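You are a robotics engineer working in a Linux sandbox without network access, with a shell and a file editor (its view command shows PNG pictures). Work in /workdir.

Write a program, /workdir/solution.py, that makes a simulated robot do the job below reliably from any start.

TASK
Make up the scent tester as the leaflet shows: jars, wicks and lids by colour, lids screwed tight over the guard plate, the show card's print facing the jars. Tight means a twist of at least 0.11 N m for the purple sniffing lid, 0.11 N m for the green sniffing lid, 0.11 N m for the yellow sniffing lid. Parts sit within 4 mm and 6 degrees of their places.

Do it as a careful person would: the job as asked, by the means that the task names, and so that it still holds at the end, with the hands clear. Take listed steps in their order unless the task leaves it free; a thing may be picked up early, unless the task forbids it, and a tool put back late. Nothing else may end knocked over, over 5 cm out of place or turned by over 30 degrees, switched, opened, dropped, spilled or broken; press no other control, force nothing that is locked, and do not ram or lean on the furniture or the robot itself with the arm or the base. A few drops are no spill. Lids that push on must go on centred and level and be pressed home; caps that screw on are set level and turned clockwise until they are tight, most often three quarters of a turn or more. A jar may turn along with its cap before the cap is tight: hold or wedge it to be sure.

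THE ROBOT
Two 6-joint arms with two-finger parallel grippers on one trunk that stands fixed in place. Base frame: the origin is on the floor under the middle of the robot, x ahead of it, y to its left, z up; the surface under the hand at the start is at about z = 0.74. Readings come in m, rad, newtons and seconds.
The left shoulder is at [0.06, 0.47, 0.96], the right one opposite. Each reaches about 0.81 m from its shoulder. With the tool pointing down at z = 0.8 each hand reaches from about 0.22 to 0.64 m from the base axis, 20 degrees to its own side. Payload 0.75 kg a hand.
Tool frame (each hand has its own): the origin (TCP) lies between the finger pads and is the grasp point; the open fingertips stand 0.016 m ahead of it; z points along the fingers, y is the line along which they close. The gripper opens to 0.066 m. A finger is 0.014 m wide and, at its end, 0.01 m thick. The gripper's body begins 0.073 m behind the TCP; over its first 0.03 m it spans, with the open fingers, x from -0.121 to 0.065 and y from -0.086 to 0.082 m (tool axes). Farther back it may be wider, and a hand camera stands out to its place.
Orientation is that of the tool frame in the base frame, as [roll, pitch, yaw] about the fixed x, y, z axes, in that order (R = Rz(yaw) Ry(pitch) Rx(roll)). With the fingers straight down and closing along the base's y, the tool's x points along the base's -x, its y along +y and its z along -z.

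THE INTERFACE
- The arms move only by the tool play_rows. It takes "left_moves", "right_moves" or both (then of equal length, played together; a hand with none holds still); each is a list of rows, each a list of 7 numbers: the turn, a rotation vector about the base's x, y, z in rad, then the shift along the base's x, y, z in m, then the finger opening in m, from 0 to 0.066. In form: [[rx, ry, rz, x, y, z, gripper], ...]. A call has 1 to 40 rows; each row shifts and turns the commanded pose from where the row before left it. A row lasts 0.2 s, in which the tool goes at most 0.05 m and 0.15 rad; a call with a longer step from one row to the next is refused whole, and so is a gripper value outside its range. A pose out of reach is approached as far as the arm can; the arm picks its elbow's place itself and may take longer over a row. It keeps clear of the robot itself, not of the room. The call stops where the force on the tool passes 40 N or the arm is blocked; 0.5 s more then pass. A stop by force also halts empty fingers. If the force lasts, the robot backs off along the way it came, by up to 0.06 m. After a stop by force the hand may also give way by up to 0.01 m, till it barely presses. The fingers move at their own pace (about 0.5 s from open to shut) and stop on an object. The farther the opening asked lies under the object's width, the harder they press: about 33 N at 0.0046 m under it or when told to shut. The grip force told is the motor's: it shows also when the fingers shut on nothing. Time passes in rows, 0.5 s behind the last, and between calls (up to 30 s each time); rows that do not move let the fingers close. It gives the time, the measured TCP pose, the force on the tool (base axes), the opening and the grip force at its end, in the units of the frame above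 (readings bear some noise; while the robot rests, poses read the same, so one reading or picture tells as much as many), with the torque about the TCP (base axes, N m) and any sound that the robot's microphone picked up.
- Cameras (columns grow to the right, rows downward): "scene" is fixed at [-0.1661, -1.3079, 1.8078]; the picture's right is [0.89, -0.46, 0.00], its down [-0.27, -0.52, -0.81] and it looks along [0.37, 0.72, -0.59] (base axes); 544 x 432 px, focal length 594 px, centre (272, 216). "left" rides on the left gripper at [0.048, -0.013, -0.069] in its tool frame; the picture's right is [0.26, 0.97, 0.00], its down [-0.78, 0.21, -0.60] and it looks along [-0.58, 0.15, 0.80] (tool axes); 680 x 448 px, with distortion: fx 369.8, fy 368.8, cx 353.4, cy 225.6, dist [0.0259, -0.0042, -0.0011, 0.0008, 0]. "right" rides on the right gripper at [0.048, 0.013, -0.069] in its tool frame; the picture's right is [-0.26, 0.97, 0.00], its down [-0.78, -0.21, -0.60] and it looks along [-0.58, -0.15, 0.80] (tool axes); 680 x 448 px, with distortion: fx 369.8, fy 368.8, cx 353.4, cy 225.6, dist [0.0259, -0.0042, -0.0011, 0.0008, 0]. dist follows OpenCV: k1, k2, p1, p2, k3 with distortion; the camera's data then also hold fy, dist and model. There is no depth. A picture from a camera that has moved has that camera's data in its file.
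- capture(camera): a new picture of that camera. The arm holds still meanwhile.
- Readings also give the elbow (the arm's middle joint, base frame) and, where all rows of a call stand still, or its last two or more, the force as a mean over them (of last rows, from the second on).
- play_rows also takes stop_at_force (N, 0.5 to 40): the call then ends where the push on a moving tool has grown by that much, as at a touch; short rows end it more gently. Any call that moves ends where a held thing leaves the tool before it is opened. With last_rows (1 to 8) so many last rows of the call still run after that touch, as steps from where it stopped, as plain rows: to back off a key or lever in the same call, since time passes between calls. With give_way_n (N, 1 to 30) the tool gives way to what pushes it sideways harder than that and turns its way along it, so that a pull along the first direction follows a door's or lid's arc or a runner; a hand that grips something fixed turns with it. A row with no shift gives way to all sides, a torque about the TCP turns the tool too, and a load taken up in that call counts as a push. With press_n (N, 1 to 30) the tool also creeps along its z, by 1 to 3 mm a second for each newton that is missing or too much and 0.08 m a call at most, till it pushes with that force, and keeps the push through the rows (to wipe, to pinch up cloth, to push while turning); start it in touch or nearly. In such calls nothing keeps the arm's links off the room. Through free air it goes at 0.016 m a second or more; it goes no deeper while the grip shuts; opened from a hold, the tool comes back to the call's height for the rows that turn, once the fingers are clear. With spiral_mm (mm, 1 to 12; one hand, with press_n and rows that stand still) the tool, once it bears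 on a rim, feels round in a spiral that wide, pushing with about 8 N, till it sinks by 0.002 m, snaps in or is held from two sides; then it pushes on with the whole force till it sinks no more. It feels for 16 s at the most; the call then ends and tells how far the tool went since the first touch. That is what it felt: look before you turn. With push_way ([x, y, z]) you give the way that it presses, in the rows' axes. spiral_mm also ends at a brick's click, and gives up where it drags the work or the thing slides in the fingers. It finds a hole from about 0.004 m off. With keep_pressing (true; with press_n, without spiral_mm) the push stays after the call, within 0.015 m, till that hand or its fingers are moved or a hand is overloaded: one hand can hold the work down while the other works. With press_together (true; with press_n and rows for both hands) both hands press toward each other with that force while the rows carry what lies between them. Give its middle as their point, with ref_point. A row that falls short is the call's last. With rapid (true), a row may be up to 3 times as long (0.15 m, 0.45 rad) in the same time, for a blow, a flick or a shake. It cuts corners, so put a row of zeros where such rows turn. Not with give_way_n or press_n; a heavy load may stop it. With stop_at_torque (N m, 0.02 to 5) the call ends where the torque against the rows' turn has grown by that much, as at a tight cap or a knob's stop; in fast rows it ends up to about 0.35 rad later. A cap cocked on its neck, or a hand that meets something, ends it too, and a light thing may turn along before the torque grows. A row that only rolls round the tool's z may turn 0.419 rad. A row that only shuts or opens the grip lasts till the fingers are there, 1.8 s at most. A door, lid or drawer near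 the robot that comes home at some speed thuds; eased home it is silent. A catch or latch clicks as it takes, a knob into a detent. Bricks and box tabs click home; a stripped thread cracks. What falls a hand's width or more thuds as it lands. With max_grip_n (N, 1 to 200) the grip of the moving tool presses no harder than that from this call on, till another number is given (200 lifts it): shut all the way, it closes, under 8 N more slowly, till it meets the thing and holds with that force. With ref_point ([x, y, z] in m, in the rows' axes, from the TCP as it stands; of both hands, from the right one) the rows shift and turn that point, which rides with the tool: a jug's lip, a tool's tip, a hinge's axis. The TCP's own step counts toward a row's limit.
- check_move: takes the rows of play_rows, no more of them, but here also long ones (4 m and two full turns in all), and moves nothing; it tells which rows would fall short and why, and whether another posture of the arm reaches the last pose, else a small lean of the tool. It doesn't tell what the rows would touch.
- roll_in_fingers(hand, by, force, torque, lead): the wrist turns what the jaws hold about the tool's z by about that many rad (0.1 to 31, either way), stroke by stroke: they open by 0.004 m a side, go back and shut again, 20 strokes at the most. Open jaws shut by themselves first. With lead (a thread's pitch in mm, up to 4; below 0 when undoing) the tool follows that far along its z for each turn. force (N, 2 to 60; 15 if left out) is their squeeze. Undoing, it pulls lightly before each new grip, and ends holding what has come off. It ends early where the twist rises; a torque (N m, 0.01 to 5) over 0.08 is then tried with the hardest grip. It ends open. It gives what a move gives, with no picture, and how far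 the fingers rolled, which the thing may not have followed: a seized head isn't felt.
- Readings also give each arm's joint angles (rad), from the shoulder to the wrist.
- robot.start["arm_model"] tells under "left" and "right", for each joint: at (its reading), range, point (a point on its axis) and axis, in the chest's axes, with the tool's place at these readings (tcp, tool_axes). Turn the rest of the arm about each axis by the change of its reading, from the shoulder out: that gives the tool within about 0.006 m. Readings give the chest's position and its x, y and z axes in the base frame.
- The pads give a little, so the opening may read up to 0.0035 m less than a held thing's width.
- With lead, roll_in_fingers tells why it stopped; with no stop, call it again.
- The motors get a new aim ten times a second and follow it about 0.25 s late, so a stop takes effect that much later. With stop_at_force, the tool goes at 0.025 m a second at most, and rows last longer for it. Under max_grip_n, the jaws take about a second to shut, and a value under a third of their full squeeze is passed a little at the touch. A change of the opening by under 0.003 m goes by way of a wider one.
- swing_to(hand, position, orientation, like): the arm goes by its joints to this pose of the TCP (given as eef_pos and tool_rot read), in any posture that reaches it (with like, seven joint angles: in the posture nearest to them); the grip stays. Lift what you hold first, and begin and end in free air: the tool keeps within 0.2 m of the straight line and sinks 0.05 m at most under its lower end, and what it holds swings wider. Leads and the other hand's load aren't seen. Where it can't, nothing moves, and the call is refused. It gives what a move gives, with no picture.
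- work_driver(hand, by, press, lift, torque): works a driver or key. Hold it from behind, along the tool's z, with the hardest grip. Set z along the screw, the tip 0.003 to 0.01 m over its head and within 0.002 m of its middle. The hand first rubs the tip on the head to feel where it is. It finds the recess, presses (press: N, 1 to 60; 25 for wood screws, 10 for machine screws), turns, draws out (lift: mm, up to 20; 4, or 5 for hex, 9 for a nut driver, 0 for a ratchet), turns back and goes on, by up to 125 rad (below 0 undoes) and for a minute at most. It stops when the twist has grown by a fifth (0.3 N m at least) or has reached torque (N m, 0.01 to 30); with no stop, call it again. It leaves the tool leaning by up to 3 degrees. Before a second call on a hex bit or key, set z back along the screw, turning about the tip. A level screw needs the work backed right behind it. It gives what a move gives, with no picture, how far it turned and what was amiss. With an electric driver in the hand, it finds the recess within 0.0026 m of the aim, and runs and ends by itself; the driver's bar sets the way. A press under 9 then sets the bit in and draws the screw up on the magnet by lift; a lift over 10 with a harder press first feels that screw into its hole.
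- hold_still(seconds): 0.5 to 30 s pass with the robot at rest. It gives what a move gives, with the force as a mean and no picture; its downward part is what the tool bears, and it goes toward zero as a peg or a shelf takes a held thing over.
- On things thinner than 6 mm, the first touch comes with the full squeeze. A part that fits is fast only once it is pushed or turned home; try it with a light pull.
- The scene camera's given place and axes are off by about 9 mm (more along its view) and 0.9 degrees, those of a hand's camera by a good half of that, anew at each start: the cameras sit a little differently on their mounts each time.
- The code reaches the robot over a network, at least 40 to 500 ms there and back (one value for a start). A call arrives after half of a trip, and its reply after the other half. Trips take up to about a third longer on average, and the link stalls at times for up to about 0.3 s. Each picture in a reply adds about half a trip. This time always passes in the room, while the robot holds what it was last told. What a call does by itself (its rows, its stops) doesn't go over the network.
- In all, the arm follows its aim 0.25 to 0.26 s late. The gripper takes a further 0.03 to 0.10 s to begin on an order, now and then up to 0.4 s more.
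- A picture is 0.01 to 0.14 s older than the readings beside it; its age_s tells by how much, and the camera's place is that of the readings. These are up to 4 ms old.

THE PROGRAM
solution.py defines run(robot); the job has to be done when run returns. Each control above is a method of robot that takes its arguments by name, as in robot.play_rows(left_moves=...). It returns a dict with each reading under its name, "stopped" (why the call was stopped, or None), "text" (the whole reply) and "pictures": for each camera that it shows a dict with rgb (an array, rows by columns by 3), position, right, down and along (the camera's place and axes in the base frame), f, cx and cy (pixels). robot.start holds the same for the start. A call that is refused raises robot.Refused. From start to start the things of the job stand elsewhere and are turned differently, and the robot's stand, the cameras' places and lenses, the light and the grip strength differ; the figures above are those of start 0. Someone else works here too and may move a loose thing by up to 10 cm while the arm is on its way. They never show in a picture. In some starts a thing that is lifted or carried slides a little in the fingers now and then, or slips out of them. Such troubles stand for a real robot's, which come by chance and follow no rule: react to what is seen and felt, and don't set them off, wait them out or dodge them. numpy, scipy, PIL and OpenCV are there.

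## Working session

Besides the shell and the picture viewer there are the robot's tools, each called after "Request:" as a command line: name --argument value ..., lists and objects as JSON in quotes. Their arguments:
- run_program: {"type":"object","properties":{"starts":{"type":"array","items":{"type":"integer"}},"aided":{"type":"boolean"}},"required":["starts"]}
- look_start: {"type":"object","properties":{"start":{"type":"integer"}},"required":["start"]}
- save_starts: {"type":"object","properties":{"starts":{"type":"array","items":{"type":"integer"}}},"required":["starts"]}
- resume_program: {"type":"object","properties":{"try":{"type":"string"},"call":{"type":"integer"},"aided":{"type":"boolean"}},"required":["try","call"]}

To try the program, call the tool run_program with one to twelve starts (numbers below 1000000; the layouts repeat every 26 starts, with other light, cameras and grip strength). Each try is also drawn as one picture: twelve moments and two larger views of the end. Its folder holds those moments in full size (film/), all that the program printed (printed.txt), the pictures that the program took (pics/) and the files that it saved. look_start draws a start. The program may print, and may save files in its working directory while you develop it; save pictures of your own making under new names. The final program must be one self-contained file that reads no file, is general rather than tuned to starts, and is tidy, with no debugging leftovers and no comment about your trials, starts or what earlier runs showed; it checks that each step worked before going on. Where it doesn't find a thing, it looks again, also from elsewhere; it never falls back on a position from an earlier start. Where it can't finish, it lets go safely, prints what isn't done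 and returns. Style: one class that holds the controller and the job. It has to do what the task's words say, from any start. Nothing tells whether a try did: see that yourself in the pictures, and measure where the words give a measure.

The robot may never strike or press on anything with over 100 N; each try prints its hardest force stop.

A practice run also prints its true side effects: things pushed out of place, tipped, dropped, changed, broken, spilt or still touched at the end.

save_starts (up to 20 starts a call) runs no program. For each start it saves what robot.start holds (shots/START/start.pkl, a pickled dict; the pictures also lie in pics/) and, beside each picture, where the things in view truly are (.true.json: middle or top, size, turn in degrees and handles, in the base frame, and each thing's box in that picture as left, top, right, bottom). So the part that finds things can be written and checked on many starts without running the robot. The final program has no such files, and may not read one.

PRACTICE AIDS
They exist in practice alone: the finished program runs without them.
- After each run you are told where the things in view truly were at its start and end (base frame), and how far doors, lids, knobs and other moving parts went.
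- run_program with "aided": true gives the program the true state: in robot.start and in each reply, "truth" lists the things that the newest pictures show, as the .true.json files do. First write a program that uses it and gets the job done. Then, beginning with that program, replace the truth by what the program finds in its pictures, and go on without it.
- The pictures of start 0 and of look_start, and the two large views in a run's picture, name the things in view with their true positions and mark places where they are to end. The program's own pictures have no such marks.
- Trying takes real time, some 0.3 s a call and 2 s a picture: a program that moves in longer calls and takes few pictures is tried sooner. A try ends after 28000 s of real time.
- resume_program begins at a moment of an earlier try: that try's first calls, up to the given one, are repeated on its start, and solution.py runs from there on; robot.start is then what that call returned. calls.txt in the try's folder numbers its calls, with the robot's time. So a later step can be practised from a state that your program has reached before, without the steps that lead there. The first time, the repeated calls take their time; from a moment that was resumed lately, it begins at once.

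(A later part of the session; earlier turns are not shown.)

View /workdir/runs/049_start1109/film.png

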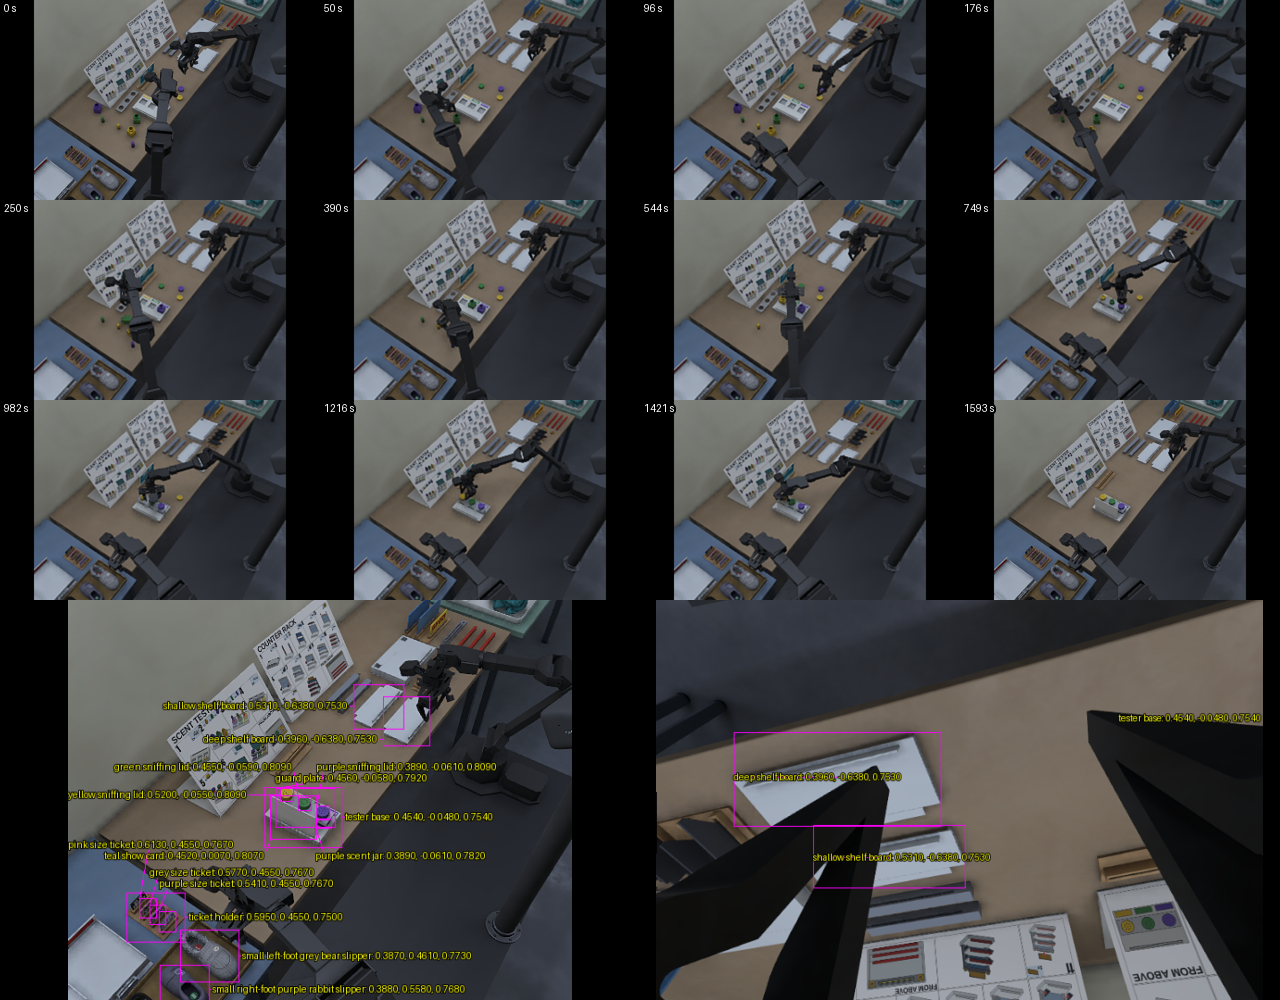

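Request:
run_program --starts '[1116,1117,1118,1119,1120,1121,1122,1123,1124,1125,1126,1127]'

```text
start 1116: the program ran to its end; ended at 1100 s after 588 calls; force stops 0; side effects: none; picture: runs/050_start1116/film.png
truly, at the start (base frame, m): tester base middle [0.489, -0.106, 0.754], turned -90.0 degrees; purple scent jar middle [0.602, 0.023, 0.77], turned 31.0 degrees; purple scent wick middle [0.522, 0.057, 0.762], turned -107.0 degrees; green scent jar middle [0.416, 0.06, 0.77], turned -157.0 degrees; green scent wick middle [0.554, 0.146, 0.762], turned 137.0 degrees; yellow scent jar middle [0.492, 0.137, 0.77], turned 20.0 degrees; yellow scent wick middle [0.358, 0.2, 0.762], turned 134.0 degrees; guard plate middle [0.608, -0.139, 0.747], turned -87.0 degrees; teal show card middle [0.586, -0.345, 0.801], turned -90.0 degrees; purple sniffing lid middle [0.492, -0.436, 0.748], turned -51.0 degrees; green sniffing lid middle [0.407, -0.26, 0.748], turned -88.0 degrees; yellow sniffing lid middle [0.472, -0.36, 0.748], turned 161.0 degrees; small left-foot grey bear slipper middle [0.387, 0.361, 0.773], turned -88.0 degrees
truly, at the end (base frame, m): tester base middle [0.49, -0.106, 0.754], turned -90.0 degrees; purple scent jar middle [0.48, -0.04, 0.782], turned -1.0 degrees; green scent jar middle [0.48, -0.106, 0.782], turned -91.0 degrees; yellow scent jar middle [0.48, -0.172, 0.782], turned -1.0 degrees; guard plate middle [0.48, -0.106, 0.792], turned -90.0 degrees; teal show card middle [0.548, -0.106, 0.807], turned -90.0 degrees; purple sniffing lid middle [0.48, -0.04, 0.809], turned 66.0 degrees; green sniffing lid middle [0.48, -0.106, 0.809], turned -55.0 degrees; yellow sniffing lid middle [0.48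, -0.172, 0.809], turned 147.0 degrees; small right-foot purple rabbit slipper middle [0.388, 0.458, 0.768], turned 85.0 degrees; small left-foot grey bear slipper middle [0.387, 0.361, 0.773], turned -88.0 degrees; purple size ticket middle [0.541, 0.355, 0.767], turned -90.0 degrees; long carton tray middle [0.387, 0.7, 0.753], turned -90.0 degrees; grey size ticket middle [0.577, 0.355, 0.767], turned -90.0 degrees; deep shelf board middle [0.396, -0.738, 0.753], turned -90.0 degrees; card holder middle [0.585, -0.345, 0.752], turned -90.0 degrees
The scent tester is made up.

start 1117: the program ran to its end; ended at 1027 s after 534 calls; force stops 0; side effects: none; picture: runs/050_start1117/film.png
truly, at the start (base frame, m): tester base middle [0.444, -0.094, 0.754], turned -43.0 degrees; purple scent jar middle [0.655, 0.038, 0.77], turned 160.0 degrees; purple scent wick middle [0.514, 0.126, 0.762], turned 74.0 degrees; green scent jar middle [0.432, 0.089, 0.77], turned -169.0 degrees; green scent wick middle [0.559, 0.191, 0.762], turned 178.0 degrees; yellow scent jar middle [0.589, 0.071, 0.77], turned -98.0 degrees; yellow scent wick middle [0.331, 0.159, 0.762], turned -91.0 degrees; guard plate middle [0.612, -0.127, 0.747], turned -97.0 degrees; teal show card middle [0.626, -0.344, 0.801], turned -75.0 degrees; purple sniffing lid middle [0.415, -0.297, 0.748], turned -76.0 degrees; green sniffing lid middle [0.512, -0.286, 0.748], turned -94.0 degrees; yellow sniffing lid middle [0.352, -0.28, 0.748], turned 108.0 degrees; small left-foot grey bear slipper middle [0.387, 0.361, 0.773], turned -88.0 degrees; purple size ticket middle [0.541, 0.355, 0.767], turned -90.0 degrees; grey size ticket middle [0.577, 0.355, 0.767], turned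 -90.0 degrees; pink size ticket middle [0.613, 0.355, 0.767], turned -90.0 degrees
truly, at the end (base frame, m): tester base middle [0.444, -0.095, 0.754], turned -44.0 degrees; green scent jar middle [0.437, -0.102, 0.782], turned 135.0 degrees; yellow scent jar middle [0.484, -0.147, 0.782], turned -135.0 degrees; guard plate middle [0.437, -0.102, 0.792], turned 136.0 degrees; teal show card middle [0.484, -0.053, 0.807], turned -44.0 degrees; green sniffing lid middle [0.437, -0.102, 0.809], turned -77.0 degrees; yellow sniffing lid middle [0.484, -0.147, 0.809], turned 126.0 degrees; small right-foot purple rabbit slipper middle [0.388, 0.458, 0.768], turned 85.0 degrees; small left-foot grey bear slipper middle [0.387, 0.361, 0.773], turned -88.0 degrees; long carton tray middle [0.387, 0.7, 0.753], turned -90.0 degrees; deep shelf board middle [0.396, -0.738, 0.753], turned -90.0 degrees
Hitch: the purple lid isn't where it was.
The scent tester is made up.

start 1118: the program ran to its end; ended at 1091 s after 568 calls; force stops 0; side effects: none; picture: runs/050_start1118/film.png
truly, at the start (base frame, m): tester base middle [0.45, -0.097, 0.754], turned -103.0 degrees; purple scent jar middle [0.62, 0.035, 0.77], turned 151.0 degrees; purple scent wick middle [0.658, 0.201, 0.762], turned -153.0 degrees; green scent jar middle [0.417, 0.098, 0.77], turned 68.0 degrees; green scent wick middle [0.693, 0.093, 0.762], turned -21.0 degrees; yellow scent jar middle [0.499, 0.128, 0.77], turned 97.0 degrees; yellow scent wick middle [0.486, 0.188, 0.762], turned 163.0 degrees; guard plate middle [0.623, -0.122, 0.747], turned -72.0 degrees; teal show card middle [0.625, -0.375, 0.801], turned -106.0 degrees; purple sniffing lid middle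 [0.481, -0.365, 0.748], turned 87.0 degrees; green sniffing lid middle [0.472, -0.256, 0.748], turned 76.0 degrees; yellow sniffing lid middle [0.366, -0.322, 0.748], turned 116.0 degrees; small left-foot grey bear slipper middle [0.387, 0.361, 0.773], turned -88.0 degrees; grey size ticket middle [0.577, 0.355, 0.767], turned -90.0 degrees; small right-foot purple rabbit slipper middle [0.387, 0.458, 0.768], turned 85.0 degrees; pink size ticket middle [0.613, 0.355, 0.767], turned -90.0 degrees
truly, at the end (base frame, m): tester base middle [0.45, -0.097, 0.754], turned -103.0 degrees; purple scent jar middle [0.455, -0.03, 0.782], turned 167.0 degrees; green scent jar middle [0.441, -0.095, 0.782], turned 76.0 degrees; yellow scent jar middle [0.426, -0.159, 0.782], turned 76.0 degrees; guard plate middle [0.441, -0.094, 0.792], turned -103.0 degrees; teal show card middle [0.507, -0.109, 0.807], turned -103.0 degrees; purple sniffing lid middle [0.455, -0.03, 0.809], turned 136.0 degrees; green sniffing lid middle [0.441, -0.095, 0.809], turned 110.0 degrees; yellow sniffing lid middle [0.426, -0.159, 0.809], turned 134.0 degrees; long carton tray middle [0.387, 0.7, 0.753], turned -90.0 degrees; deep shelf board middle [0.397, -0.738, 0.753], turned -90.0 degrees; ticket holder middle [0.595, 0.355, 0.75], turned -90.0 degrees
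Hitch: the purple jar isn't where it was.
The scent tester is made up.

start 1119: the program ran to its end; ended at 983 s after 551 calls; force stops 0; side effects: none; picture: runs/050_start1119/film.png
truly, at the start (base frame, m): tester base middle [0.417, 0.061, 0.754], turned -87.0 degrees; purple scent jar middle [0.627, 0.214, 0.77], turned -129.0 degrees; purple scent wick middle [0.534, 0.261, 0.762], turned 129.0 degrees; green scent jar middle [0.339, 0.272, 0.77], turned 177.0 degrees; green scent wick middle [0.536, 0.344, 0.762], turned 124.0 degrees; yellow scent jar middle [0.471, 0.219, 0.77], turned -62.0 degrees; yellow scent wick middle [0.412, 0.244, 0.762], turned 55.0 degrees; guard plate middle [0.607, 0.04, 0.747], turned -70.0 degrees; teal show card middle [0.601, -0.172, 0.801], turned -81.0 degrees; purple sniffing lid middle [0.429, -0.255, 0.748], turned -12.0 degrees; green sniffing lid middle [0.478, -0.131, 0.748], turned 36.0 degrees; yellow sniffing lid middle [0.361, -0.145, 0.748], turned 22.0 degrees; small left-foot grey bear slipper middle [0.387, 0.511, 0.773], turned -88.0 degrees; purple size ticket middle [0.541, 0.505, 0.767], turned -90.0 degrees; grey size ticket middle [0.577, 0.505, 0.767], turned -90.0 degrees; pink size ticket middle [0.613, 0.505, 0.767], turned -90.0 degrees
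truly, at the end (base frame, m): tester base middle [0.416, 0.062, 0.754], turned -86.0 degrees; green scent jar middle [0.406, 0.061, 0.782], turned -177.0 degrees; yellow scent jar middle [0.411, -0.005, 0.782], turned -88.0 degrees; guard plate middle [0.406, 0.062, 0.792], turned -86.0 degrees; teal show card middle [0.475, 0.066, 0.807], turned -86.0 degrees; purple sniffing lid middle [0.402, 0.127, 0.809], turned 118.0 degrees; green sniffing lid middle [0.406, 0.061, 0.809], turned 88.0 degrees; yellow sniffing lid middle [0.411, -0.005, 0.809], turned 45.0 degrees; small left-foot grey bear slipper middle [0.387, 0.511, 0.773], turned -88.0 degrees; deep shelf board middle [0.396, -0.588, 0.753], turned -90.0 degrees; small right-foot purple rabbit slipper middle [0.388, 0.608, 0.768], turned 85.0 degrees; purple size ticket middle [0.541, 0.505, 0.767], turned -90.0 degrees; grey size ticket middle [0.577, 0.505, 0.767], turned -90.0 degrees; shallow shelf board middle [0.531, -0.588, 0.753], turned -90.0 degrees; ticket holder middle [0.595, 0.505, 0.75], turned -90.0 degrees
Hitch: the green jar has slipped from the fingers.
The scent tester is made up.

start 1120: the program ran to its end; ended at 1097 s after 541 calls; force stops 0; side effects: none; picture: runs/050_start1120/film.png
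truly, at the start (base frame, m): tester base middle [0.457, 0.034, 0.754], turned -83.0 degrees; purple scent jar middle [0.517, 0.242, 0.77], turned -95.0 degrees; purple scent wick middle [0.419, 0.359, 0.762], turned 108.0 degrees; green scent jar middle [0.398, 0.303, 0.77], turned -12.0 degrees; green scent wick middle [0.595, 0.307, 0.762], turned 28.0 degrees; yellow scent jar middle [0.481, 0.183, 0.77], turned -177.0 degrees; yellow scent wick middle [0.46, 0.356, 0.762], turned -68.0 degrees; guard plate middle [0.656, 0.058, 0.747], turned 95.0 degrees; teal show card middle [0.632, -0.231, 0.801], turned -111.0 degrees; purple sniffing lid middle [0.418, -0.292, 0.748], turned 6.0 degrees; green sniffing lid middle [0.46, -0.178, 0.748], turned 73.0 degrees; yellow sniffing lid middle [0.376, -0.168, 0.748], turned 112.0 degrees; small left-foot grey bear slipper middle [0.387, 0.511, 0.773], turned -88.0 degrees; purple size ticket middle [0.541, 0.505, 0.767], turned -90.0 degrees; card holder middle [0.633, -0.232, 0.752], turned -111.0 degrees; grey size ticket middle [0.577, 0.505, 0.767], turned -90.0 degrees
truly, at the end (base frame, m): tester base middle [0.457, 0.034, 0.754], turned -83.0 degrees; green scent jar middle [0.447, 0.032, 0.782], turned -83.0 degrees; guard plate middle [0.446, 0.032, 0.792], turned 96.0 degrees; teal show card middle [0.516, 0.041, 0.807], turned -83.0 degrees; purple sniffing lid middle [0.439, 0.098, 0.809], turned 140.0 degrees; green sniffing lid middle [0.447, 0.032, 0.809], turned 111.0 degrees; yellow sniffing lid middle [0.455, -0.033, 0.809], turned 143.0 degrees; small left-foot grey bear slipper middle [0.387, 0.511, 0.773], turned -88.0 degrees; deep shelf board middle [0.396, -0.588, 0.753], turned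 -90.0 degrees; small right-foot purple rabbit slipper middle [0.388, 0.608, 0.768], turned 85.0 degrees; purple size ticket middle [0.541, 0.505, 0.767], turned -90.0 degrees; shallow shelf board middle [0.531, -0.588, 0.753], turned -90.0 degrees; grey size ticket middle [0.577, 0.505, 0.767], turned -90.0 degrees
The scent tester is made up.

start 1121: the program ran to its end; ended at 1085 s after 578 calls; force stops 0; side effects: none; picture: runs/050_start1121/film.png
truly, at the start (base frame, m): tester base middle [0.435, -0.055, 0.754], turned 44.0 degrees; purple scent jar middle [0.56, 0.102, 0.77], turned -172.0 degrees; purple scent wick middle [0.627, 0.119, 0.762], turned 113.0 degrees; green scent jar middle [0.457, 0.204, 0.77], turned -38.0 degrees; green scent wick middle [0.685, 0.121, 0.762], turned 148.0 degrees; yellow scent jar middle [0.445, 0.121, 0.77], turned 160.0 degrees; yellow scent wick middle [0.512, 0.181, 0.762], turned 80.0 degrees; guard plate middle [0.65, -0.077, 0.747], turned -102.0 degrees; teal show card middle [0.637, -0.31, 0.801], turned -90.0 degrees; purple sniffing lid middle [0.352, -0.273, 0.748], turned 137.0 degrees; green sniffing lid middle [0.564, -0.243, 0.748], turned -38.0 degrees; yellow sniffing lid middle [0.47, -0.256, 0.748], turned 170.0 degrees; small left-foot grey bear slipper middle [0.387, 0.411, 0.773], turned -88.0 degrees; small right-foot purple rabbit slipper middle [0.388, 0.508, 0.768], turned 85.0 degrees; pink size ticket middle [0.613, 0.405, 0.767], turned -90.0 degrees; ticket holder middle [0.595, 0.405, 0.75], turned -90.0 degrees
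truly, at the end (base frame, m): tester base middle [0.434, -0.054, 0.754], turned 44.0 degrees; purple scent jar middle [0.394, -0.107, 0.782], turned 134.0 degrees; guard plate middle [0.439, -0.061, 0.792], turned -136.0 degrees; teal show card middle [0.392, -0.01, 0.807], turned 44.0 degrees; purple sniffing lid middle [0.394, -0.107, 0.809], turned 163.0 degrees; green sniffing lid middle [0.441, -0.061, 0.809], turned -1.0 degrees; yellow sniffing lid middle [0.488, -0.015, 0.809], turned 140.0 degrees; small left-foot grey bear slipper middle [0.387, 0.411, 0.773], turned -88.0 degrees; small right-foot purple rabbit slipper middle [0.388, 0.508, 0.768], turned 85.0 degrees; purple size ticket middle [0.541, 0.405, 0.767], turned -90.0 degrees; deep shelf board middle [0.396, -0.688, 0.753], turned -90.0 degrees; grey size ticket middle [0.577, 0.405, 0.767], turned -90.0 degrees; ticket holder middle [0.595, 0.405, 0.75], turned -90.0 degrees; pink size ticket middle [0.613, 0.405, 0.767], turned -90.0 degrees; long carton tray middle [0.387, 0.75, 0.753], turned -90.0 degrees
Hitch: the card has moved.
The scent tester is made up.

start 1122: the program ran to its end; ended at 1097 s after 607 calls; force stops 0; side effects: none; picture: runs/050_start1122/film.png
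truly, at the start (base frame, m): tester base middle [0.448, -0.035, 0.754], turned 85.0 degrees; purple scent jar middle [0.659, 0.216, 0.77], turned 54.0 degrees; purple scent wick middle [0.591, 0.175, 0.762], turned -137.0 degrees; green scent jar middle [0.373, 0.125, 0.77], turned 0.0 degrees; green scent wick middle [0.501, 0.242, 0.762], turned 113.0 degrees; yellow scent jar middle [0.666, 0.12, 0.77], turned -14.0 degrees; yellow scent wick middle [0.337, 0.189, 0.762], turned -122.0 degrees; guard plate middle [0.59, -0.008, 0.747], turned -86.0 degrees; teal show card middle [0.659, -0.226, 0.801], turned -89.0 degrees; purple sniffing lid middle [0.368, -0.308, 0.748], turned 87.0 degrees; green sniffing lid middle [0.366, -0.196, 0.748], turned 127.0 degrees; yellow sniffing lid middle [0.525, -0.238, 0.748], turned -63.0 degrees; card holder middle [0.66, -0.226, 0.752], turned -89.0 degrees; small left-foot grey bear slipper middle [0.387, 0.461, 0.773], turned -88.0 degrees
truly, at the end (base frame, m): tester base middle [0.448, -0.035, 0.754], turned 85.0 degrees; purple scent jar middle [0.453, -0.102, 0.782], turned -5.0 degrees; yellow scent jar middle [0.464, 0.03, 0.782], turned -96.0 degrees; guard plate middle [0.458, -0.037, 0.792], turned -95.0 degrees; teal show card middle [0.389, -0.03, 0.807], turned 85.0 degrees; purple sniffing lid middle [0.453, -0.102, 0.809], turned 131.0 degrees; green sniffing lid middle [0.458, -0.037, 0.809], turned 139.0 degrees; yellow sniffing lid middle [0.464, 0.03, 0.809], turned -61.0 degrees; deep shelf board middle [0.396, -0.638, 0.753], turned -90.0 degrees; shallow shelf board middle [0.531, -0.638, 0.753], turned -90.0 degrees
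Hitch: the plate has slipped from the fingers.
Hitch: the left arm was stopped: stopped in row 1 (left hand): the held thing left the tool; the commanded pose is now the measured one.
The scent tester is made up.

start 1123: the program ran to its end; ended at 1073 s after 578 calls; force stops 0; side effects: none; picture: runs/050_start1123/film.png
truly, at the start (base frame, m): tester base middle [0.501, -0.092, 0.754], turned 178.0 degrees; purple scent jar middle [0.673, 0.085, 0.77], turned 76.0 degrees; purple scent wick middle [0.576, 0.174, 0.762], turned 62.0 degrees; green scent jar middle [0.452, 0.105, 0.77], turned -156.0 degrees; green scent wick middle [0.673, 0.159, 0.762], turned 64.0 degrees; yellow scent jar middle [0.546, 0.081, 0.77], turned -143.0 degrees; yellow scent wick middle [0.48, 0.167, 0.762], turned 37.0 degrees; guard plate middle [0.679, -0.161, 0.747], turned -102.0 degrees; teal show card middle [0.687, -0.373, 0.801], turned -88.0 degrees; purple sniffing lid middle [0.526, -0.365, 0.748], turned -124.0 degrees; green sniffing lid middle [0.553, -0.254, 0.748], turned -75.0 degrees; yellow sniffing lid middle [0.469, -0.291, 0.748], turned 78.0 degrees; small left-foot grey bear slipper middle [0.487, 0.361, 0.773], turned -88.0 degrees; small right-foot purple rabbit slipper middle [0.488, 0.458, 0.768], turned 85.0 degrees
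truly, at the end (base frame, m): tester base middle [0.501, -0.092, 0.754], turned 178.0 degrees; purple scent jar middle [0.567, -0.084, 0.782], turned 87.0 degrees; green scent jar middle [0.501, -0.082, 0.782], turned -93.0 degrees; yellow scent jar middle [0.435, -0.08, 0.782], turned 177.0 degrees; guard plate middle [0.5, -0.083, 0.792], turned 178.0 degrees; teal show card middle [0.499, -0.15, 0.807], turned 178.0 degrees; purple sniffing lid middle [0.567, -0.084, 0.809], turned -17.0 degrees; green sniffing lid middle [0.501, -0.082, 0.809], turned -46.0 degrees; yellow sniffing lid middle [0.435, -0.08, 0.809], turned 112.0 degrees; small left-foot grey bear slipper middle [0.487, 0.361, 0.773], turned -88.0 degrees
Hitch: the green jar isn't where it was.
Hitch: the card has moved.
The scent tester is made up.

start 1124: the program ran to its end; ended at 1128 s after 594 calls; force stops 0; side effects: none; picture: runs/050_start1124/film.png
truly, at the start (base frame, m): tester base middle [0.471, -0.078, 0.754], turned -92.0 degrees; purple scent jar middle [0.627, 0.215, 0.77], turned 154.0 degrees; purple scent wick middle [0.491, 0.192, 0.762], turned -39.0 degrees; green scent jar middle [0.405, 0.068, 0.77], turned 178.0 degrees; green scent wick middle [0.541, 0.241, 0.762], turned 153.0 degrees; yellow scent jar middle [0.433, 0.142, 0.77], turned 7.0 degrees; yellow scent wick middle [0.543, 0.159, 0.762], turned 0.0 degrees; guard plate middle [0.604, -0.007, 0.747], turned -88.0 degrees; teal show card middle [0.575, -0.357, 0.801], turned -94.0 degrees; purple sniffing lid middle [0.437, -0.314, 0.748], turned 159.0 degrees; green sniffing lid middle [0.587, -0.221, 0.748], turned 105.0 degrees; yellow sniffing lid middle [0.393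, -0.22, 0.748], turned -168.0 degrees; small left-foot grey bear slipper middle [0.387, 0.411, 0.773], turned -88.0 degrees
truly, at the end (base frame, m): tester base middle [0.471, -0.078, 0.754], turned -92.0 degrees; purple scent jar middle [0.463, -0.011, 0.782], turned 88.0 degrees; green scent jar middle [0.461, -0.077, 0.782], turned 177.0 degrees; yellow scent jar middle [0.459, -0.143, 0.782], turned -3.0 degrees; guard plate middle [0.461, -0.077, 0.792], turned -92.0 degrees; teal show card middle [0.526, -0.079, 0.807], turned -92.0 degrees; purple sniffing lid middle [0.463, -0.011, 0.809], turned -85.0 degrees; green sniffing lid middle [0.461, -0.077, 0.809], turned -150.0 degrees; yellow sniffing lid middle [0.459, -0.143, 0.809], turned -148.0 degrees; deep shelf board middle [0.396, -0.688, 0.753], turned -90.0 degrees; card holder middle [0.575, -0.357, 0.752], turned -94.0 degrees
The scent tester is made up.

start 1125: the program ran to its end; ended at 1070 s after 548 calls; force stops 0; side effects: none; picture: runs/050_start1125/film.png
truly, at the start (base frame, m): tester base middle [0.438, -0.029, 0.754], turned 136.0 degrees; purple scent jar middle [0.641, 0.184, 0.77], turned 30.0 degrees; purple scent wick middle [0.651, 0.266, 0.762], turned 134.0 degrees; green scent jar middle [0.396, 0.13, 0.77], turned 175.0 degrees; green scent wick middle [0.51, 0.161, 0.762], turned 42.0 degrees; yellow scent jar middle [0.429, 0.205, 0.77], turned 98.0 degrees; yellow scent wick middle [0.45, 0.265, 0.762], turned 0.0 degrees; guard plate middle [0.598, 0.017, 0.747], turned -92.0 degrees; teal show card middle [0.617, -0.267, 0.801], turned -98.0 degrees; purple sniffing lid middle [0.437, -0.316, 0.748], turned 14.0 degrees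; green sniffing lid middle [0.49, -0.218, 0.748], turned 134.0 degrees; yellow sniffing lid middle [0.403, -0.219, 0.748], turned 120.0 degrees; card holder middle [0.619, -0.268, 0.752], turned -98.0 degrees; small left-foot grey bear slipper middle [0.387, 0.461, 0.773], turned -88.0 degrees
truly, at the end (base frame, m): tester base middle [0.438, -0.029, 0.754], turned 136.0 degrees; purple scent jar middle [0.493, -0.068, 0.782], turned 46.0 degrees; green scent jar middle [0.445, -0.022, 0.782], turned 134.0 degrees; yellow scent jar middle [0.398, 0.024, 0.782], turned 44.0 degrees; guard plate middle [0.445, -0.022, 0.792], turned -44.0 degrees; teal show card middle [0.396, -0.072, 0.807], turned 136.0 degrees; purple sniffing lid middle [0.493, -0.068, 0.809], turned 74.0 degrees; green sniffing lid middle [0.445, -0.022, 0.809], turned 167.0 degrees; yellow sniffing lid middle [0.398, 0.024, 0.809], turned 164.0 degrees; small left-foot grey bear slipper middle [0.387, 0.461, 0.773], turned -88.0 degrees; small right-foot purple rabbit slipper middle [0.388, 0.558, 0.768], turned 85.0 degrees; deep shelf board middle [0.396, -0.638, 0.753], turned -90.0 degrees; purple size ticket middle [0.541, 0.455, 0.767], turned -90.0 degrees; grey size ticket middle [0.577, 0.455, 0.767], turned -90.0 degrees; ticket holder middle [0.595, 0.455, 0.75], turned -90.0 degrees; pink size ticket middle [0.613, 0.455, 0.767], turned -90.0 degrees
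The scent tester is made up.

start 1126: the program ran to its end; ended at 1238 s after 578 calls; force stops 0; side effects: none; picture: runs/050_start1126/film.png
truly, at the start (base frame, m): tester base middle [0.465, -0.058, 0.754], turned -72.0 degrees; purple scent jar middle [0.667, 0.096, 0.77], turned -46.0 degrees; purple scent wick middle [0.659, 0.157, 0.762], turned 37.0 degrees; green scent jar middle [0.437, 0.14, 0.77], turned -36.0 degrees; green scent wick middle [0.568, 0.209, 0.762], turned -90.0 degrees; yellow scent jar middle [0.551, 0.137, 0.77], turned -74.0 degrees; yellow scent wick middle [0.43, 0.256, 0.762], turned 84.0 degrees; guard plate middle [0.654, -0.056, 0.747], turned 74.0 degrees; teal show card middle [0.638, -0.276, 0.801], turned -79.0 degrees; purple sniffing lid middle [0.539, -0.339, 0.748], turned -72.0 degrees; green sniffing lid middle [0.51, -0.251, 0.748], turned -175.0 degrees; yellow sniffing lid middle [0.441, -0.295, 0.748], turned 105.0 degrees; small left-foot grey bear slipper middle [0.437, 0.411, 0.773], turned -88.0 degrees; purple size ticket middle [0.591, 0.405, 0.767], turned -90.0 degrees; small right-foot purple rabbit slipper middle [0.438, 0.508, 0.768], turned 85.0 degrees; grey size ticket middle [0.627, 0.405, 0.767], turned -90.0 degrees
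truly, at the end (base frame, m): tester base middle [0.464, -0.058, 0.754], turned -72.0 degrees; purple scent jar middle [0.435, 0.002, 0.782], turned 17.0 degrees; green scent jar middle [0.455, -0.061, 0.782], turned 17.0 degrees; yellow scent jar middle [0.475, -0.124, 0.782], turned -74.0 degrees; guard plate middle [0.454, -0.06, 0.792], turned 108.0 degrees; teal show card middle [0.521, -0.039, 0.807], turned -72.0 degrees; purple sniffing lid middle [0.435, 0.002, 0.809], turned 10.0 degrees; green sniffing lid middle [0.455, -0.061, 0.809], turned -127.0 degrees; yellow sniffing lid middle [0.475, -0.124, 0.809], turned 134.0 degrees; small left-foot grey bear slipper middle [0.437, 0.411, 0.773], turned -88.0 degrees; small right-foot purple rabbit slipper middle [0.438, 0.508, 0.768], turned 85.0 degrees; purple size ticket middle [0.591, 0.405, 0.767], turned -90.0 degrees; deep shelf board middle [0.446, -0.688, 0.753], turned -90.0 degrees; grey size ticket middle [0.627, 0.405, 0.767], turned -90.0 degrees
The scent tester is made up.

start 1127: the program ran to its end; ended at 1114 s after 540 calls; force stops 0; side effects: none; picture: runs/050_start1127/film.png
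truly, at the start (base frame, m): tester base middle [0.463, -0.105, 0.754], turned -87.0 degrees; purple scent jar middle [0.657, 0.143, 0.77], turned 114.0 degrees; purple scent wick middle [0.447, 0.181, 0.762], turned -66.0 degrees; green scent jar middle [0.391, 0.062, 0.77], turned -133.0 degrees; green scent wick middle [0.538, 0.133, 0.762], turned 50.0 degrees; yellow scent jar middle [0.478, 0.072, 0.77], turned -104.0 degrees; yellow scent wick middle [0.333, 0.186, 0.762], turned 117.0 degrees; guard plate middle [0.626, -0.019, 0.747], turned 100.0 degrees; teal show card middle [0.626, -0.229, 0.801], turned -77.0 degrees; purple sniffing lid middle [0.428, -0.255, 0.748], turned 22.0 degrees; green sniffing lid middle [0.509, -0.322, 0.748], turned -39.0 degrees; yellow sniffing lid middle [0.352, -0.172, 0.748], turned -100.0 degrees; card holder middle [0.627, -0.229, 0.752], turned -77.0 degrees
truly, at the end (base frame, m): tester base middle [0.463, -0.105, 0.754], turned -87.0 degrees; purple scent jar middle [0.448, -0.04, 0.782], turned 92.0 degrees; green scent jar middle [0.453, -0.106, 0.782], turned -88.0 degrees; yellow scent jar middle [0.456, -0.172, 0.782], turned -178.0 degrees; guard plate middle [0.452, -0.106, 0.792], turned 93.0 degrees; teal show card middle [0.521, -0.101, 0.807], turned -87.0 degrees; purple sniffing lid middle [0.448, -0.04, 0.809], turned 50.0 degrees; green sniffing lid middle [0.453, -0.106, 0.809], turned 23.0 degrees; yellow sniffing lid middle [0.456, -0.172, 0.809], turned -98.0 degrees; small left-foot grey bear slipper middle [0.387, 0.411, 0.773], turned -88.0 degrees; small right-foot purple rabbit slipper middle [0.387, 0.508, 0.768], turned 85.0 degrees; purple size ticket middle [0.541, 0.405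, 0.767], turned -90.0 degrees; deep shelf board middle [0.397, -0.688, 0.753], turned -90.0 degrees; grey size ticket middle [0.577, 0.405, 0.767], turned -90.0 degrees; ticket holder middle [0.595, 0.405, 0.75], turned -90.0 degrees; pink size ticket middle [0.613, 0.405, 0.767], turned -90.0 degrees
The scent tester is made up.
```

```bash
cd /workdir/runs; python3 - <<'EOF'
import cv2,glob,numpy as np
def last(run,k):
    F=sorted(glob.glob(run+'/pics/*.png'),key=lambda f:int(f.split('/')[-1].split('_')[0]))
    return [cv2.imread(f) for f in F[-k:]]
a=last('050_start1117',2)
f=cv2.imread(sorted(glob.glob('050_start1117/film/*'))[-1]); print(f.shape)
a.append(cv2.resize(f,(680,448)))
b=last('050_start1122',1)
cv2.imwrite('/tmp/o.png',np.vstack([np.hstack(a[:2]),np.hstack([a[2],b[0]])]))
EOF
grep -n -i "stop\|left the tool\|thud\|sound" 050_start1122/calls.txt | head; sed -n 1,3p 050_start1122/calls.txt | cut -c1-200; cat 049_*/printed.txt 050_*/printed.txt | sort | uniq -c; cmp /workdir/solution.py 050_start1122/solution.py && echo same
```

```text
(400, 640, 3)
1 1.3 s swing_to
2 2.1 s swing_to
3 4.7 s play_rows
      2 Hitch: the card can't be made out in the fingers.
      2 Hitch: the card has moved.
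      1 Hitch: the card won't go into its place.
      1 Hitch: the fingers did not shut on the green jar.
      1 Hitch: the green jar has slipped from the fingers.
      2 Hitch: the green jar isn't where it was.
      1 Hitch: the left arm was stopped: stopped in row 1 (left hand): the held thing left the tool; the commanded pose is now the measured one.
      1 Hitch: the left arm was stopped: stopped in row 8 (left hand): the held thing left the tool; the commanded pose is now the measured one.
      1 Hitch: the plate has slipped from the fingers.
      3 Hitch: the purple jar isn't where it was.
      1 Hitch: the purple lid isn't where it was.
      1 Hitch: the yellow jar isn't where it was.
     24 The scent tester is made up.
same
```

View /tmp/o.png

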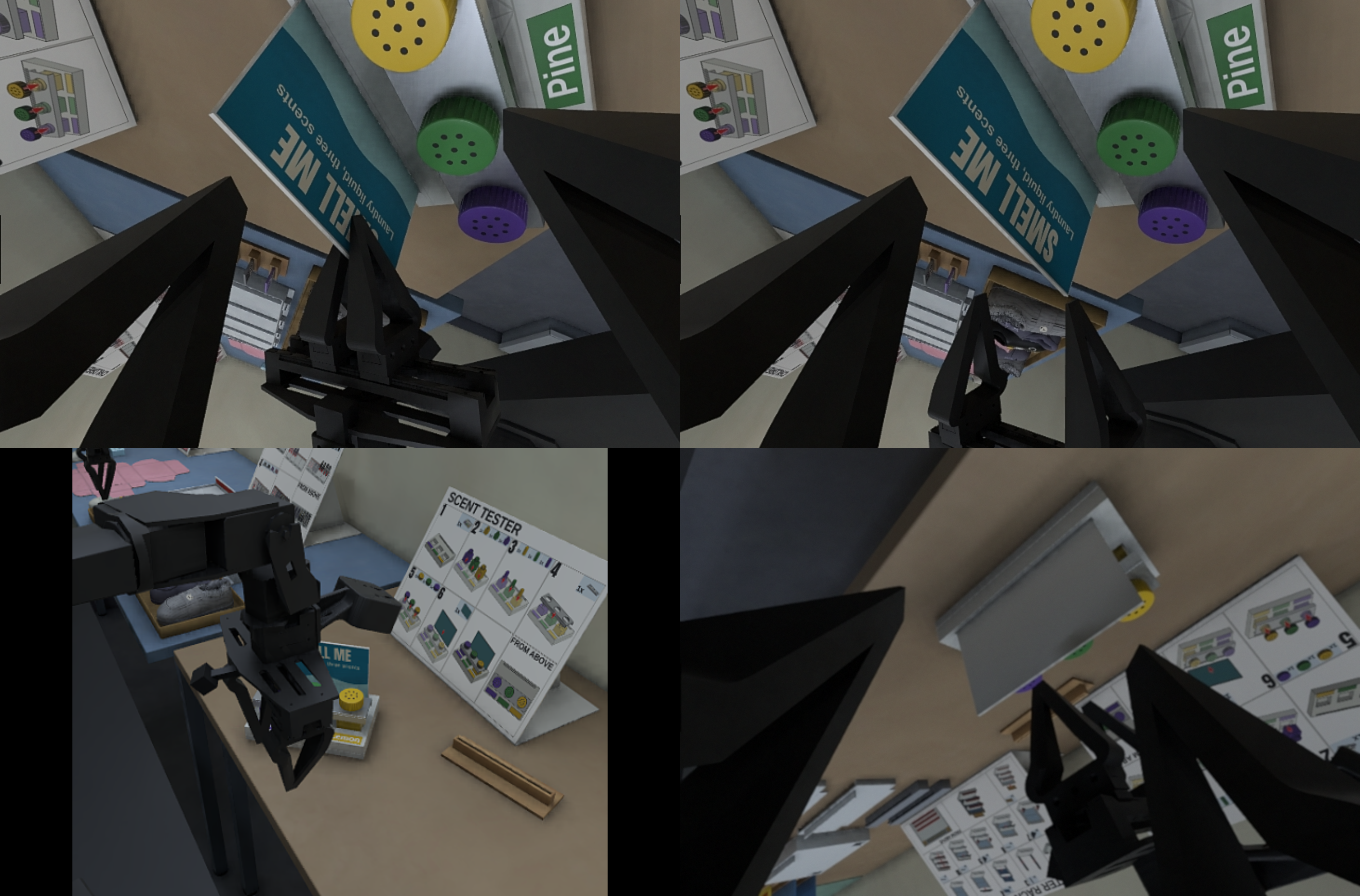

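```bash
cd /workdir/runs/050_start1122; python3 - <<'EOF'
L=[l.split() for l in open('calls.txt')]
sw=[(l[0],l[1]) for l in L if l[3]=='swing_to']; print(sw)
caps=[int(l[0]) for l in L if l[3]=='capture']
import glob
F=sorted(glob.glob('pics/*.png'),key=lambda f:int(f.split('/')[-1].split('_')[0])); print(len(F),len(caps)); print([ (f.split('/')[-1][:-4]) for f in F[50:110]])
print(caps[47:107])
EOF
cat /workdir/dev/pm.py
```

```text
[('1', '1.3'), ('2', '2.1'), ('213', '379.0')]
137 134
['179_left', '182_left', '186_left', '190_left', '192_left', '198_left', '201_left', '211_left', '213_left', '216_left', '220_left', '223_left', '225_left', '234_left', '237_left', '239_left', '253_left', '255_left', '257_left', '259_left', '262_right', '264_right', '266_right', '269_right', '271_right', '273_right', '281_right', '283_right', '291_right', '293_right', '295_right', '299_right', '301_right', '307_right', '322_right', '324_right', '329_right', '333_right', '335_right', '337_right', '347_right', '349_right', '367_right', '381_right', '394_right', '407_right', '409_right', '412_right', '416_right', '418_right', '420_right', '428_right', '430_right', '441_right', '453_right', '462_right', '476_right', '490_right', '501_right', '503_right']
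[151, 153, 157, 161, 163, 168, 171, 180, 182, 185, 189, 191, 193, 202, 204, 206, 219, 221, 223, 225, 228, 230, 232, 234, 236, 238, 245, 247, 254, 256, 258, 262, 264, 270, 284, 286, 290, 294, 296, 298, 307, 309, 326, 339, 351, 364, 366, 368, 372, 374, 376, 384, 386, 396, 407, 416, 429, 443, 453, 455]
import sys,glob,cv2,numpy as np
run=sys.argv[1]; a,b=int(sys.argv[2]),int(sys.argv[3]); cols=int(sys.argv[4]) if len(sys.argv)>4 else 4
F=sorted(glob.glob('/workdir/runs/%s/pics/*.png'%run),key=lambda f:int(f.split('/')[-1].split('_')[0]))
F=[f for f in F if a<=int(f.split('/')[-1].split('_')[0])<=b]
w=1600//cols; ims=[]
for f in F:
    im=cv2.resize(cv2.imread(f),(w,w*448//680),interpolation=cv2.INTER_AREA); im=(255*(im/255)**.8).astype(np.uint8)
    cv2.putText(im,f.split('/')[-1][:-4],(4,16),0,.55,(0,255,255),2); ims.append(im)
ims+=[0*ims[0]]*(-len(ims)%cols)
cv2.imwrite('/tmp/o.png',np.vstack([np.hstack(ims[i:i+cols]) for i in range(0,len(ims),cols)])); print(len(F))
```

```bash
cd /workdir/dev; python3 pm.py 050_start1122 182 259 4
```

```text
19
```

View /tmp/o.png

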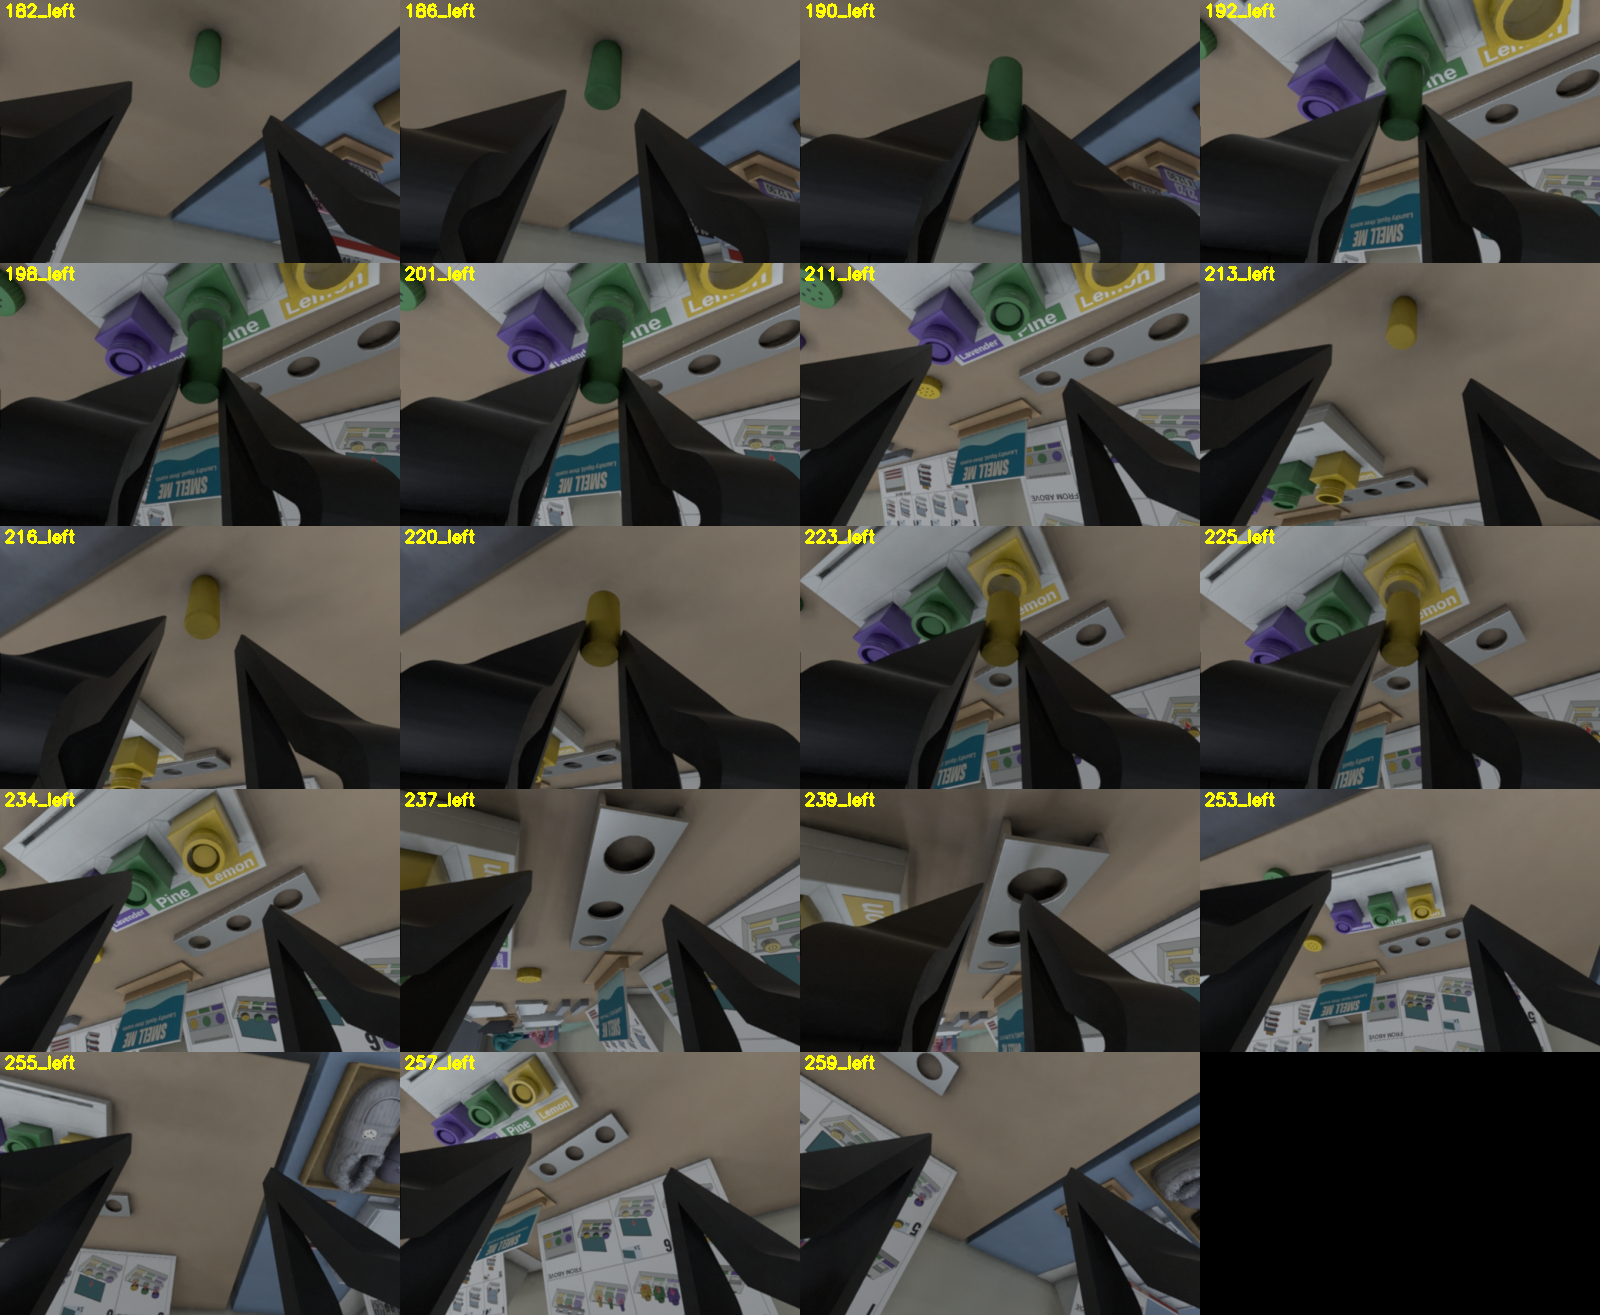

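```bash
cd /workdir; python3 - <<'EOF'
import ast,collections,re
src=open('solution.py').read(); T=ast.parse(src)
uses=collections.Counter()
for n in ast.walk(T):
    if isinstance(n,ast.Name) and isinstance(n.ctx,ast.Load): uses[n.id]+=1
    if isinstance(n,ast.Attribute) and isinstance(n.ctx,ast.Load): uses[n.attr]+=1
defs=[n.name for n in ast.walk(T) if isinstance(n,ast.FunctionDef)]
for n in T.body:
    if isinstance(n,ast.Assign): defs+=[x.id for t in n.targets for x in ast.walk(t) if isinstance(x,ast.Name)]
    if isinstance(n,(ast.Import,ast.ImportFrom)): defs+=[(a.asname or a.name) for a in n.names]
print('unused:',[d for d in defs if not uses[d]])
for f in ast.walk(T):
    if isinstance(f,ast.FunctionDef):
        st={x.id for x in ast.walk(f) if isinstance(x,ast.Name) and isinstance(x.ctx,ast.Store)}|{a.arg for a in f.args.args}
        ld={x.id for x in ast.walk(f) if isinstance(x,ast.Name) and isinstance(x.ctx,ast.Load)}
        if st-ld-{'_','self'}: print(f.name,st-ld-{'_','self'})
print(len(src.splitlines()),'lines; classes',[n.name for n in T.body if isinstance(n,ast.ClassDef)])
EOF
grep -nE "print\(|sleep|open\(|imread|np\.load|TODO|debug" solution.py; grep -niE "(#|\"\"\").*(trial|earlier|run [0-9]|start [0-9]|layout|tuned|practice|sim)" solution.py; grep -nE "^\s*#|  # " solution.py | cut -c1-150 | head -60
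```

```text
unused: ['__init__']
1955 lines; classes ['ScentTester']
1933:                print(f"Hitch: {hitch}.")
1951:        print("Not done: " + ", ".join(undone) + "." if undone else "The scent tester is made up.")
21:WORK_AREA = ((0.27, -0.55), (0.8, 0.45))    # the least and the greatest x and y at which things are sought
25:BACK_OFF = 0.05     # the straight way of the tool to a thing and from it
26:HOVER = 0.008       # how far over its place a thing is lined up
27:DETOUR = 2.0        # the cost of a change of grasp on a thing's way
28:BLIND = 5.0         # the cost of a grasp that hides the base from the hand's camera
29:FULL_GRIP = 200     # N; no limit
30:LID_GRIP = 15       # N; the fingers slip on a tight lid well before its thread is harmed
31:TIGHT = 0.3         # N m at the wrist: the 0.11 that is asked, the wrist's own friction and a margin
37:# ---------------------------------------------------------------- poses
116:# ---------------------------------------------------------------- the arms
123:JOINT_EASE = np.array([1.2, 1.5, 3, 5, 5.5, 5.5]) * 1e-3  # smaller moves need less lead
124:JOINT_STILL = np.array([1.2, 4, 3, 2, 1.5, 4]) * 1e-3     # moves too small to be worth making
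125:JOINT_STRIDE = np.array([8, 4, 8, 12, 15, 20]) * 1e-3     # the size of an easy correction
126:JIGGLE = np.array([8, 0, 0, 0, 13, 20]) * 1e-3            # swings that circle the tool by about 2 mm
127:LEEWAY = np.array([10, 10, 5, 0.3, 0.3, 1]) * 1e-3        # errors of the tool that weigh alike
128:BIAS_LIMIT = np.array([0.02] * 3 + [0.008] * 3)           # how far a command may be trimmed
131:# Guesses at how a camera that isn't calibrated yet is tilted from where it is read.
205:# ---------------------------------------------------------------- shapes (sizes in mm, origin under the middle)
215:ROUND = 24      # the symmetry that stands for a round thing
369:# Cuts through a finger: z, half width, inner and outer face beyond half the opening.
371:# Boxes of the gripper's body as x, y and z ranges: rail, camera, spare camera, its stalk, wrist.
420:# ---------------------------------------------------------------- the things and the ways to hold them
422:PINCH = 11 * MM     # how far ahead of the TCP the pads bear
469:        pose=None,          # where it is
470:        seat=None,          # its pose on the base, once it rides on that
471:        origin=None,        # where it was taken from
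472:        missed_at=None,     # where it was expected and not found
473:        tried=[],           # tool poses with which it couldn't be taken up
474:        misses=0,           # tries at its place with the present hold
475:        turned=0.0,         # how far a lid has been screwed on
516:# ---------------------------------------------------------------- pictures
518:# Hue range, saturation range and the width in pixels of print or glare that is closed over.
523:# The weights of red, green and blue that tell a colour from grey, even under glare.
526:# How far a fit may turn and shift a thing, about and along its x, y and z.
632:        self.unsurveyed = True              # something may stand where it isn't known to be
633:        self.shaken = False                 # a hitch has yet to be recovered from
634:        self.patience = 0                   # the hitches that the present step may still meet
635:        self.table_top = np.empty((0, 2))   # points at which the table has been seen
642:                joints=joints, opening=OPEN, given_mount=mount,                                     # as read
643:                aim=joints, bias=np.zeros(6), width=OPEN,                                           # as commanded
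644:                mount=mount, root=shoulder(hand), offsets=np.zeros(6), white=np.full(3, 170.0),     # as calibrated
645:                held=None, grip=None, gripped=0.0)      # the held thing, its pose in the tool and its width
647:    # ------------------------------------------------------------ moving
819:    # ------------------------------------------------------------ seeing
1164:    # ------------------------------------------------------------ calibrating
1270:    # ------------------------------------------------------------ planning
1510:    # ------------------------------------------------------------ handling
1759:    # ------------------------------------------------------------ screwing
1872:    # ------------------------------------------------------------ the job
```

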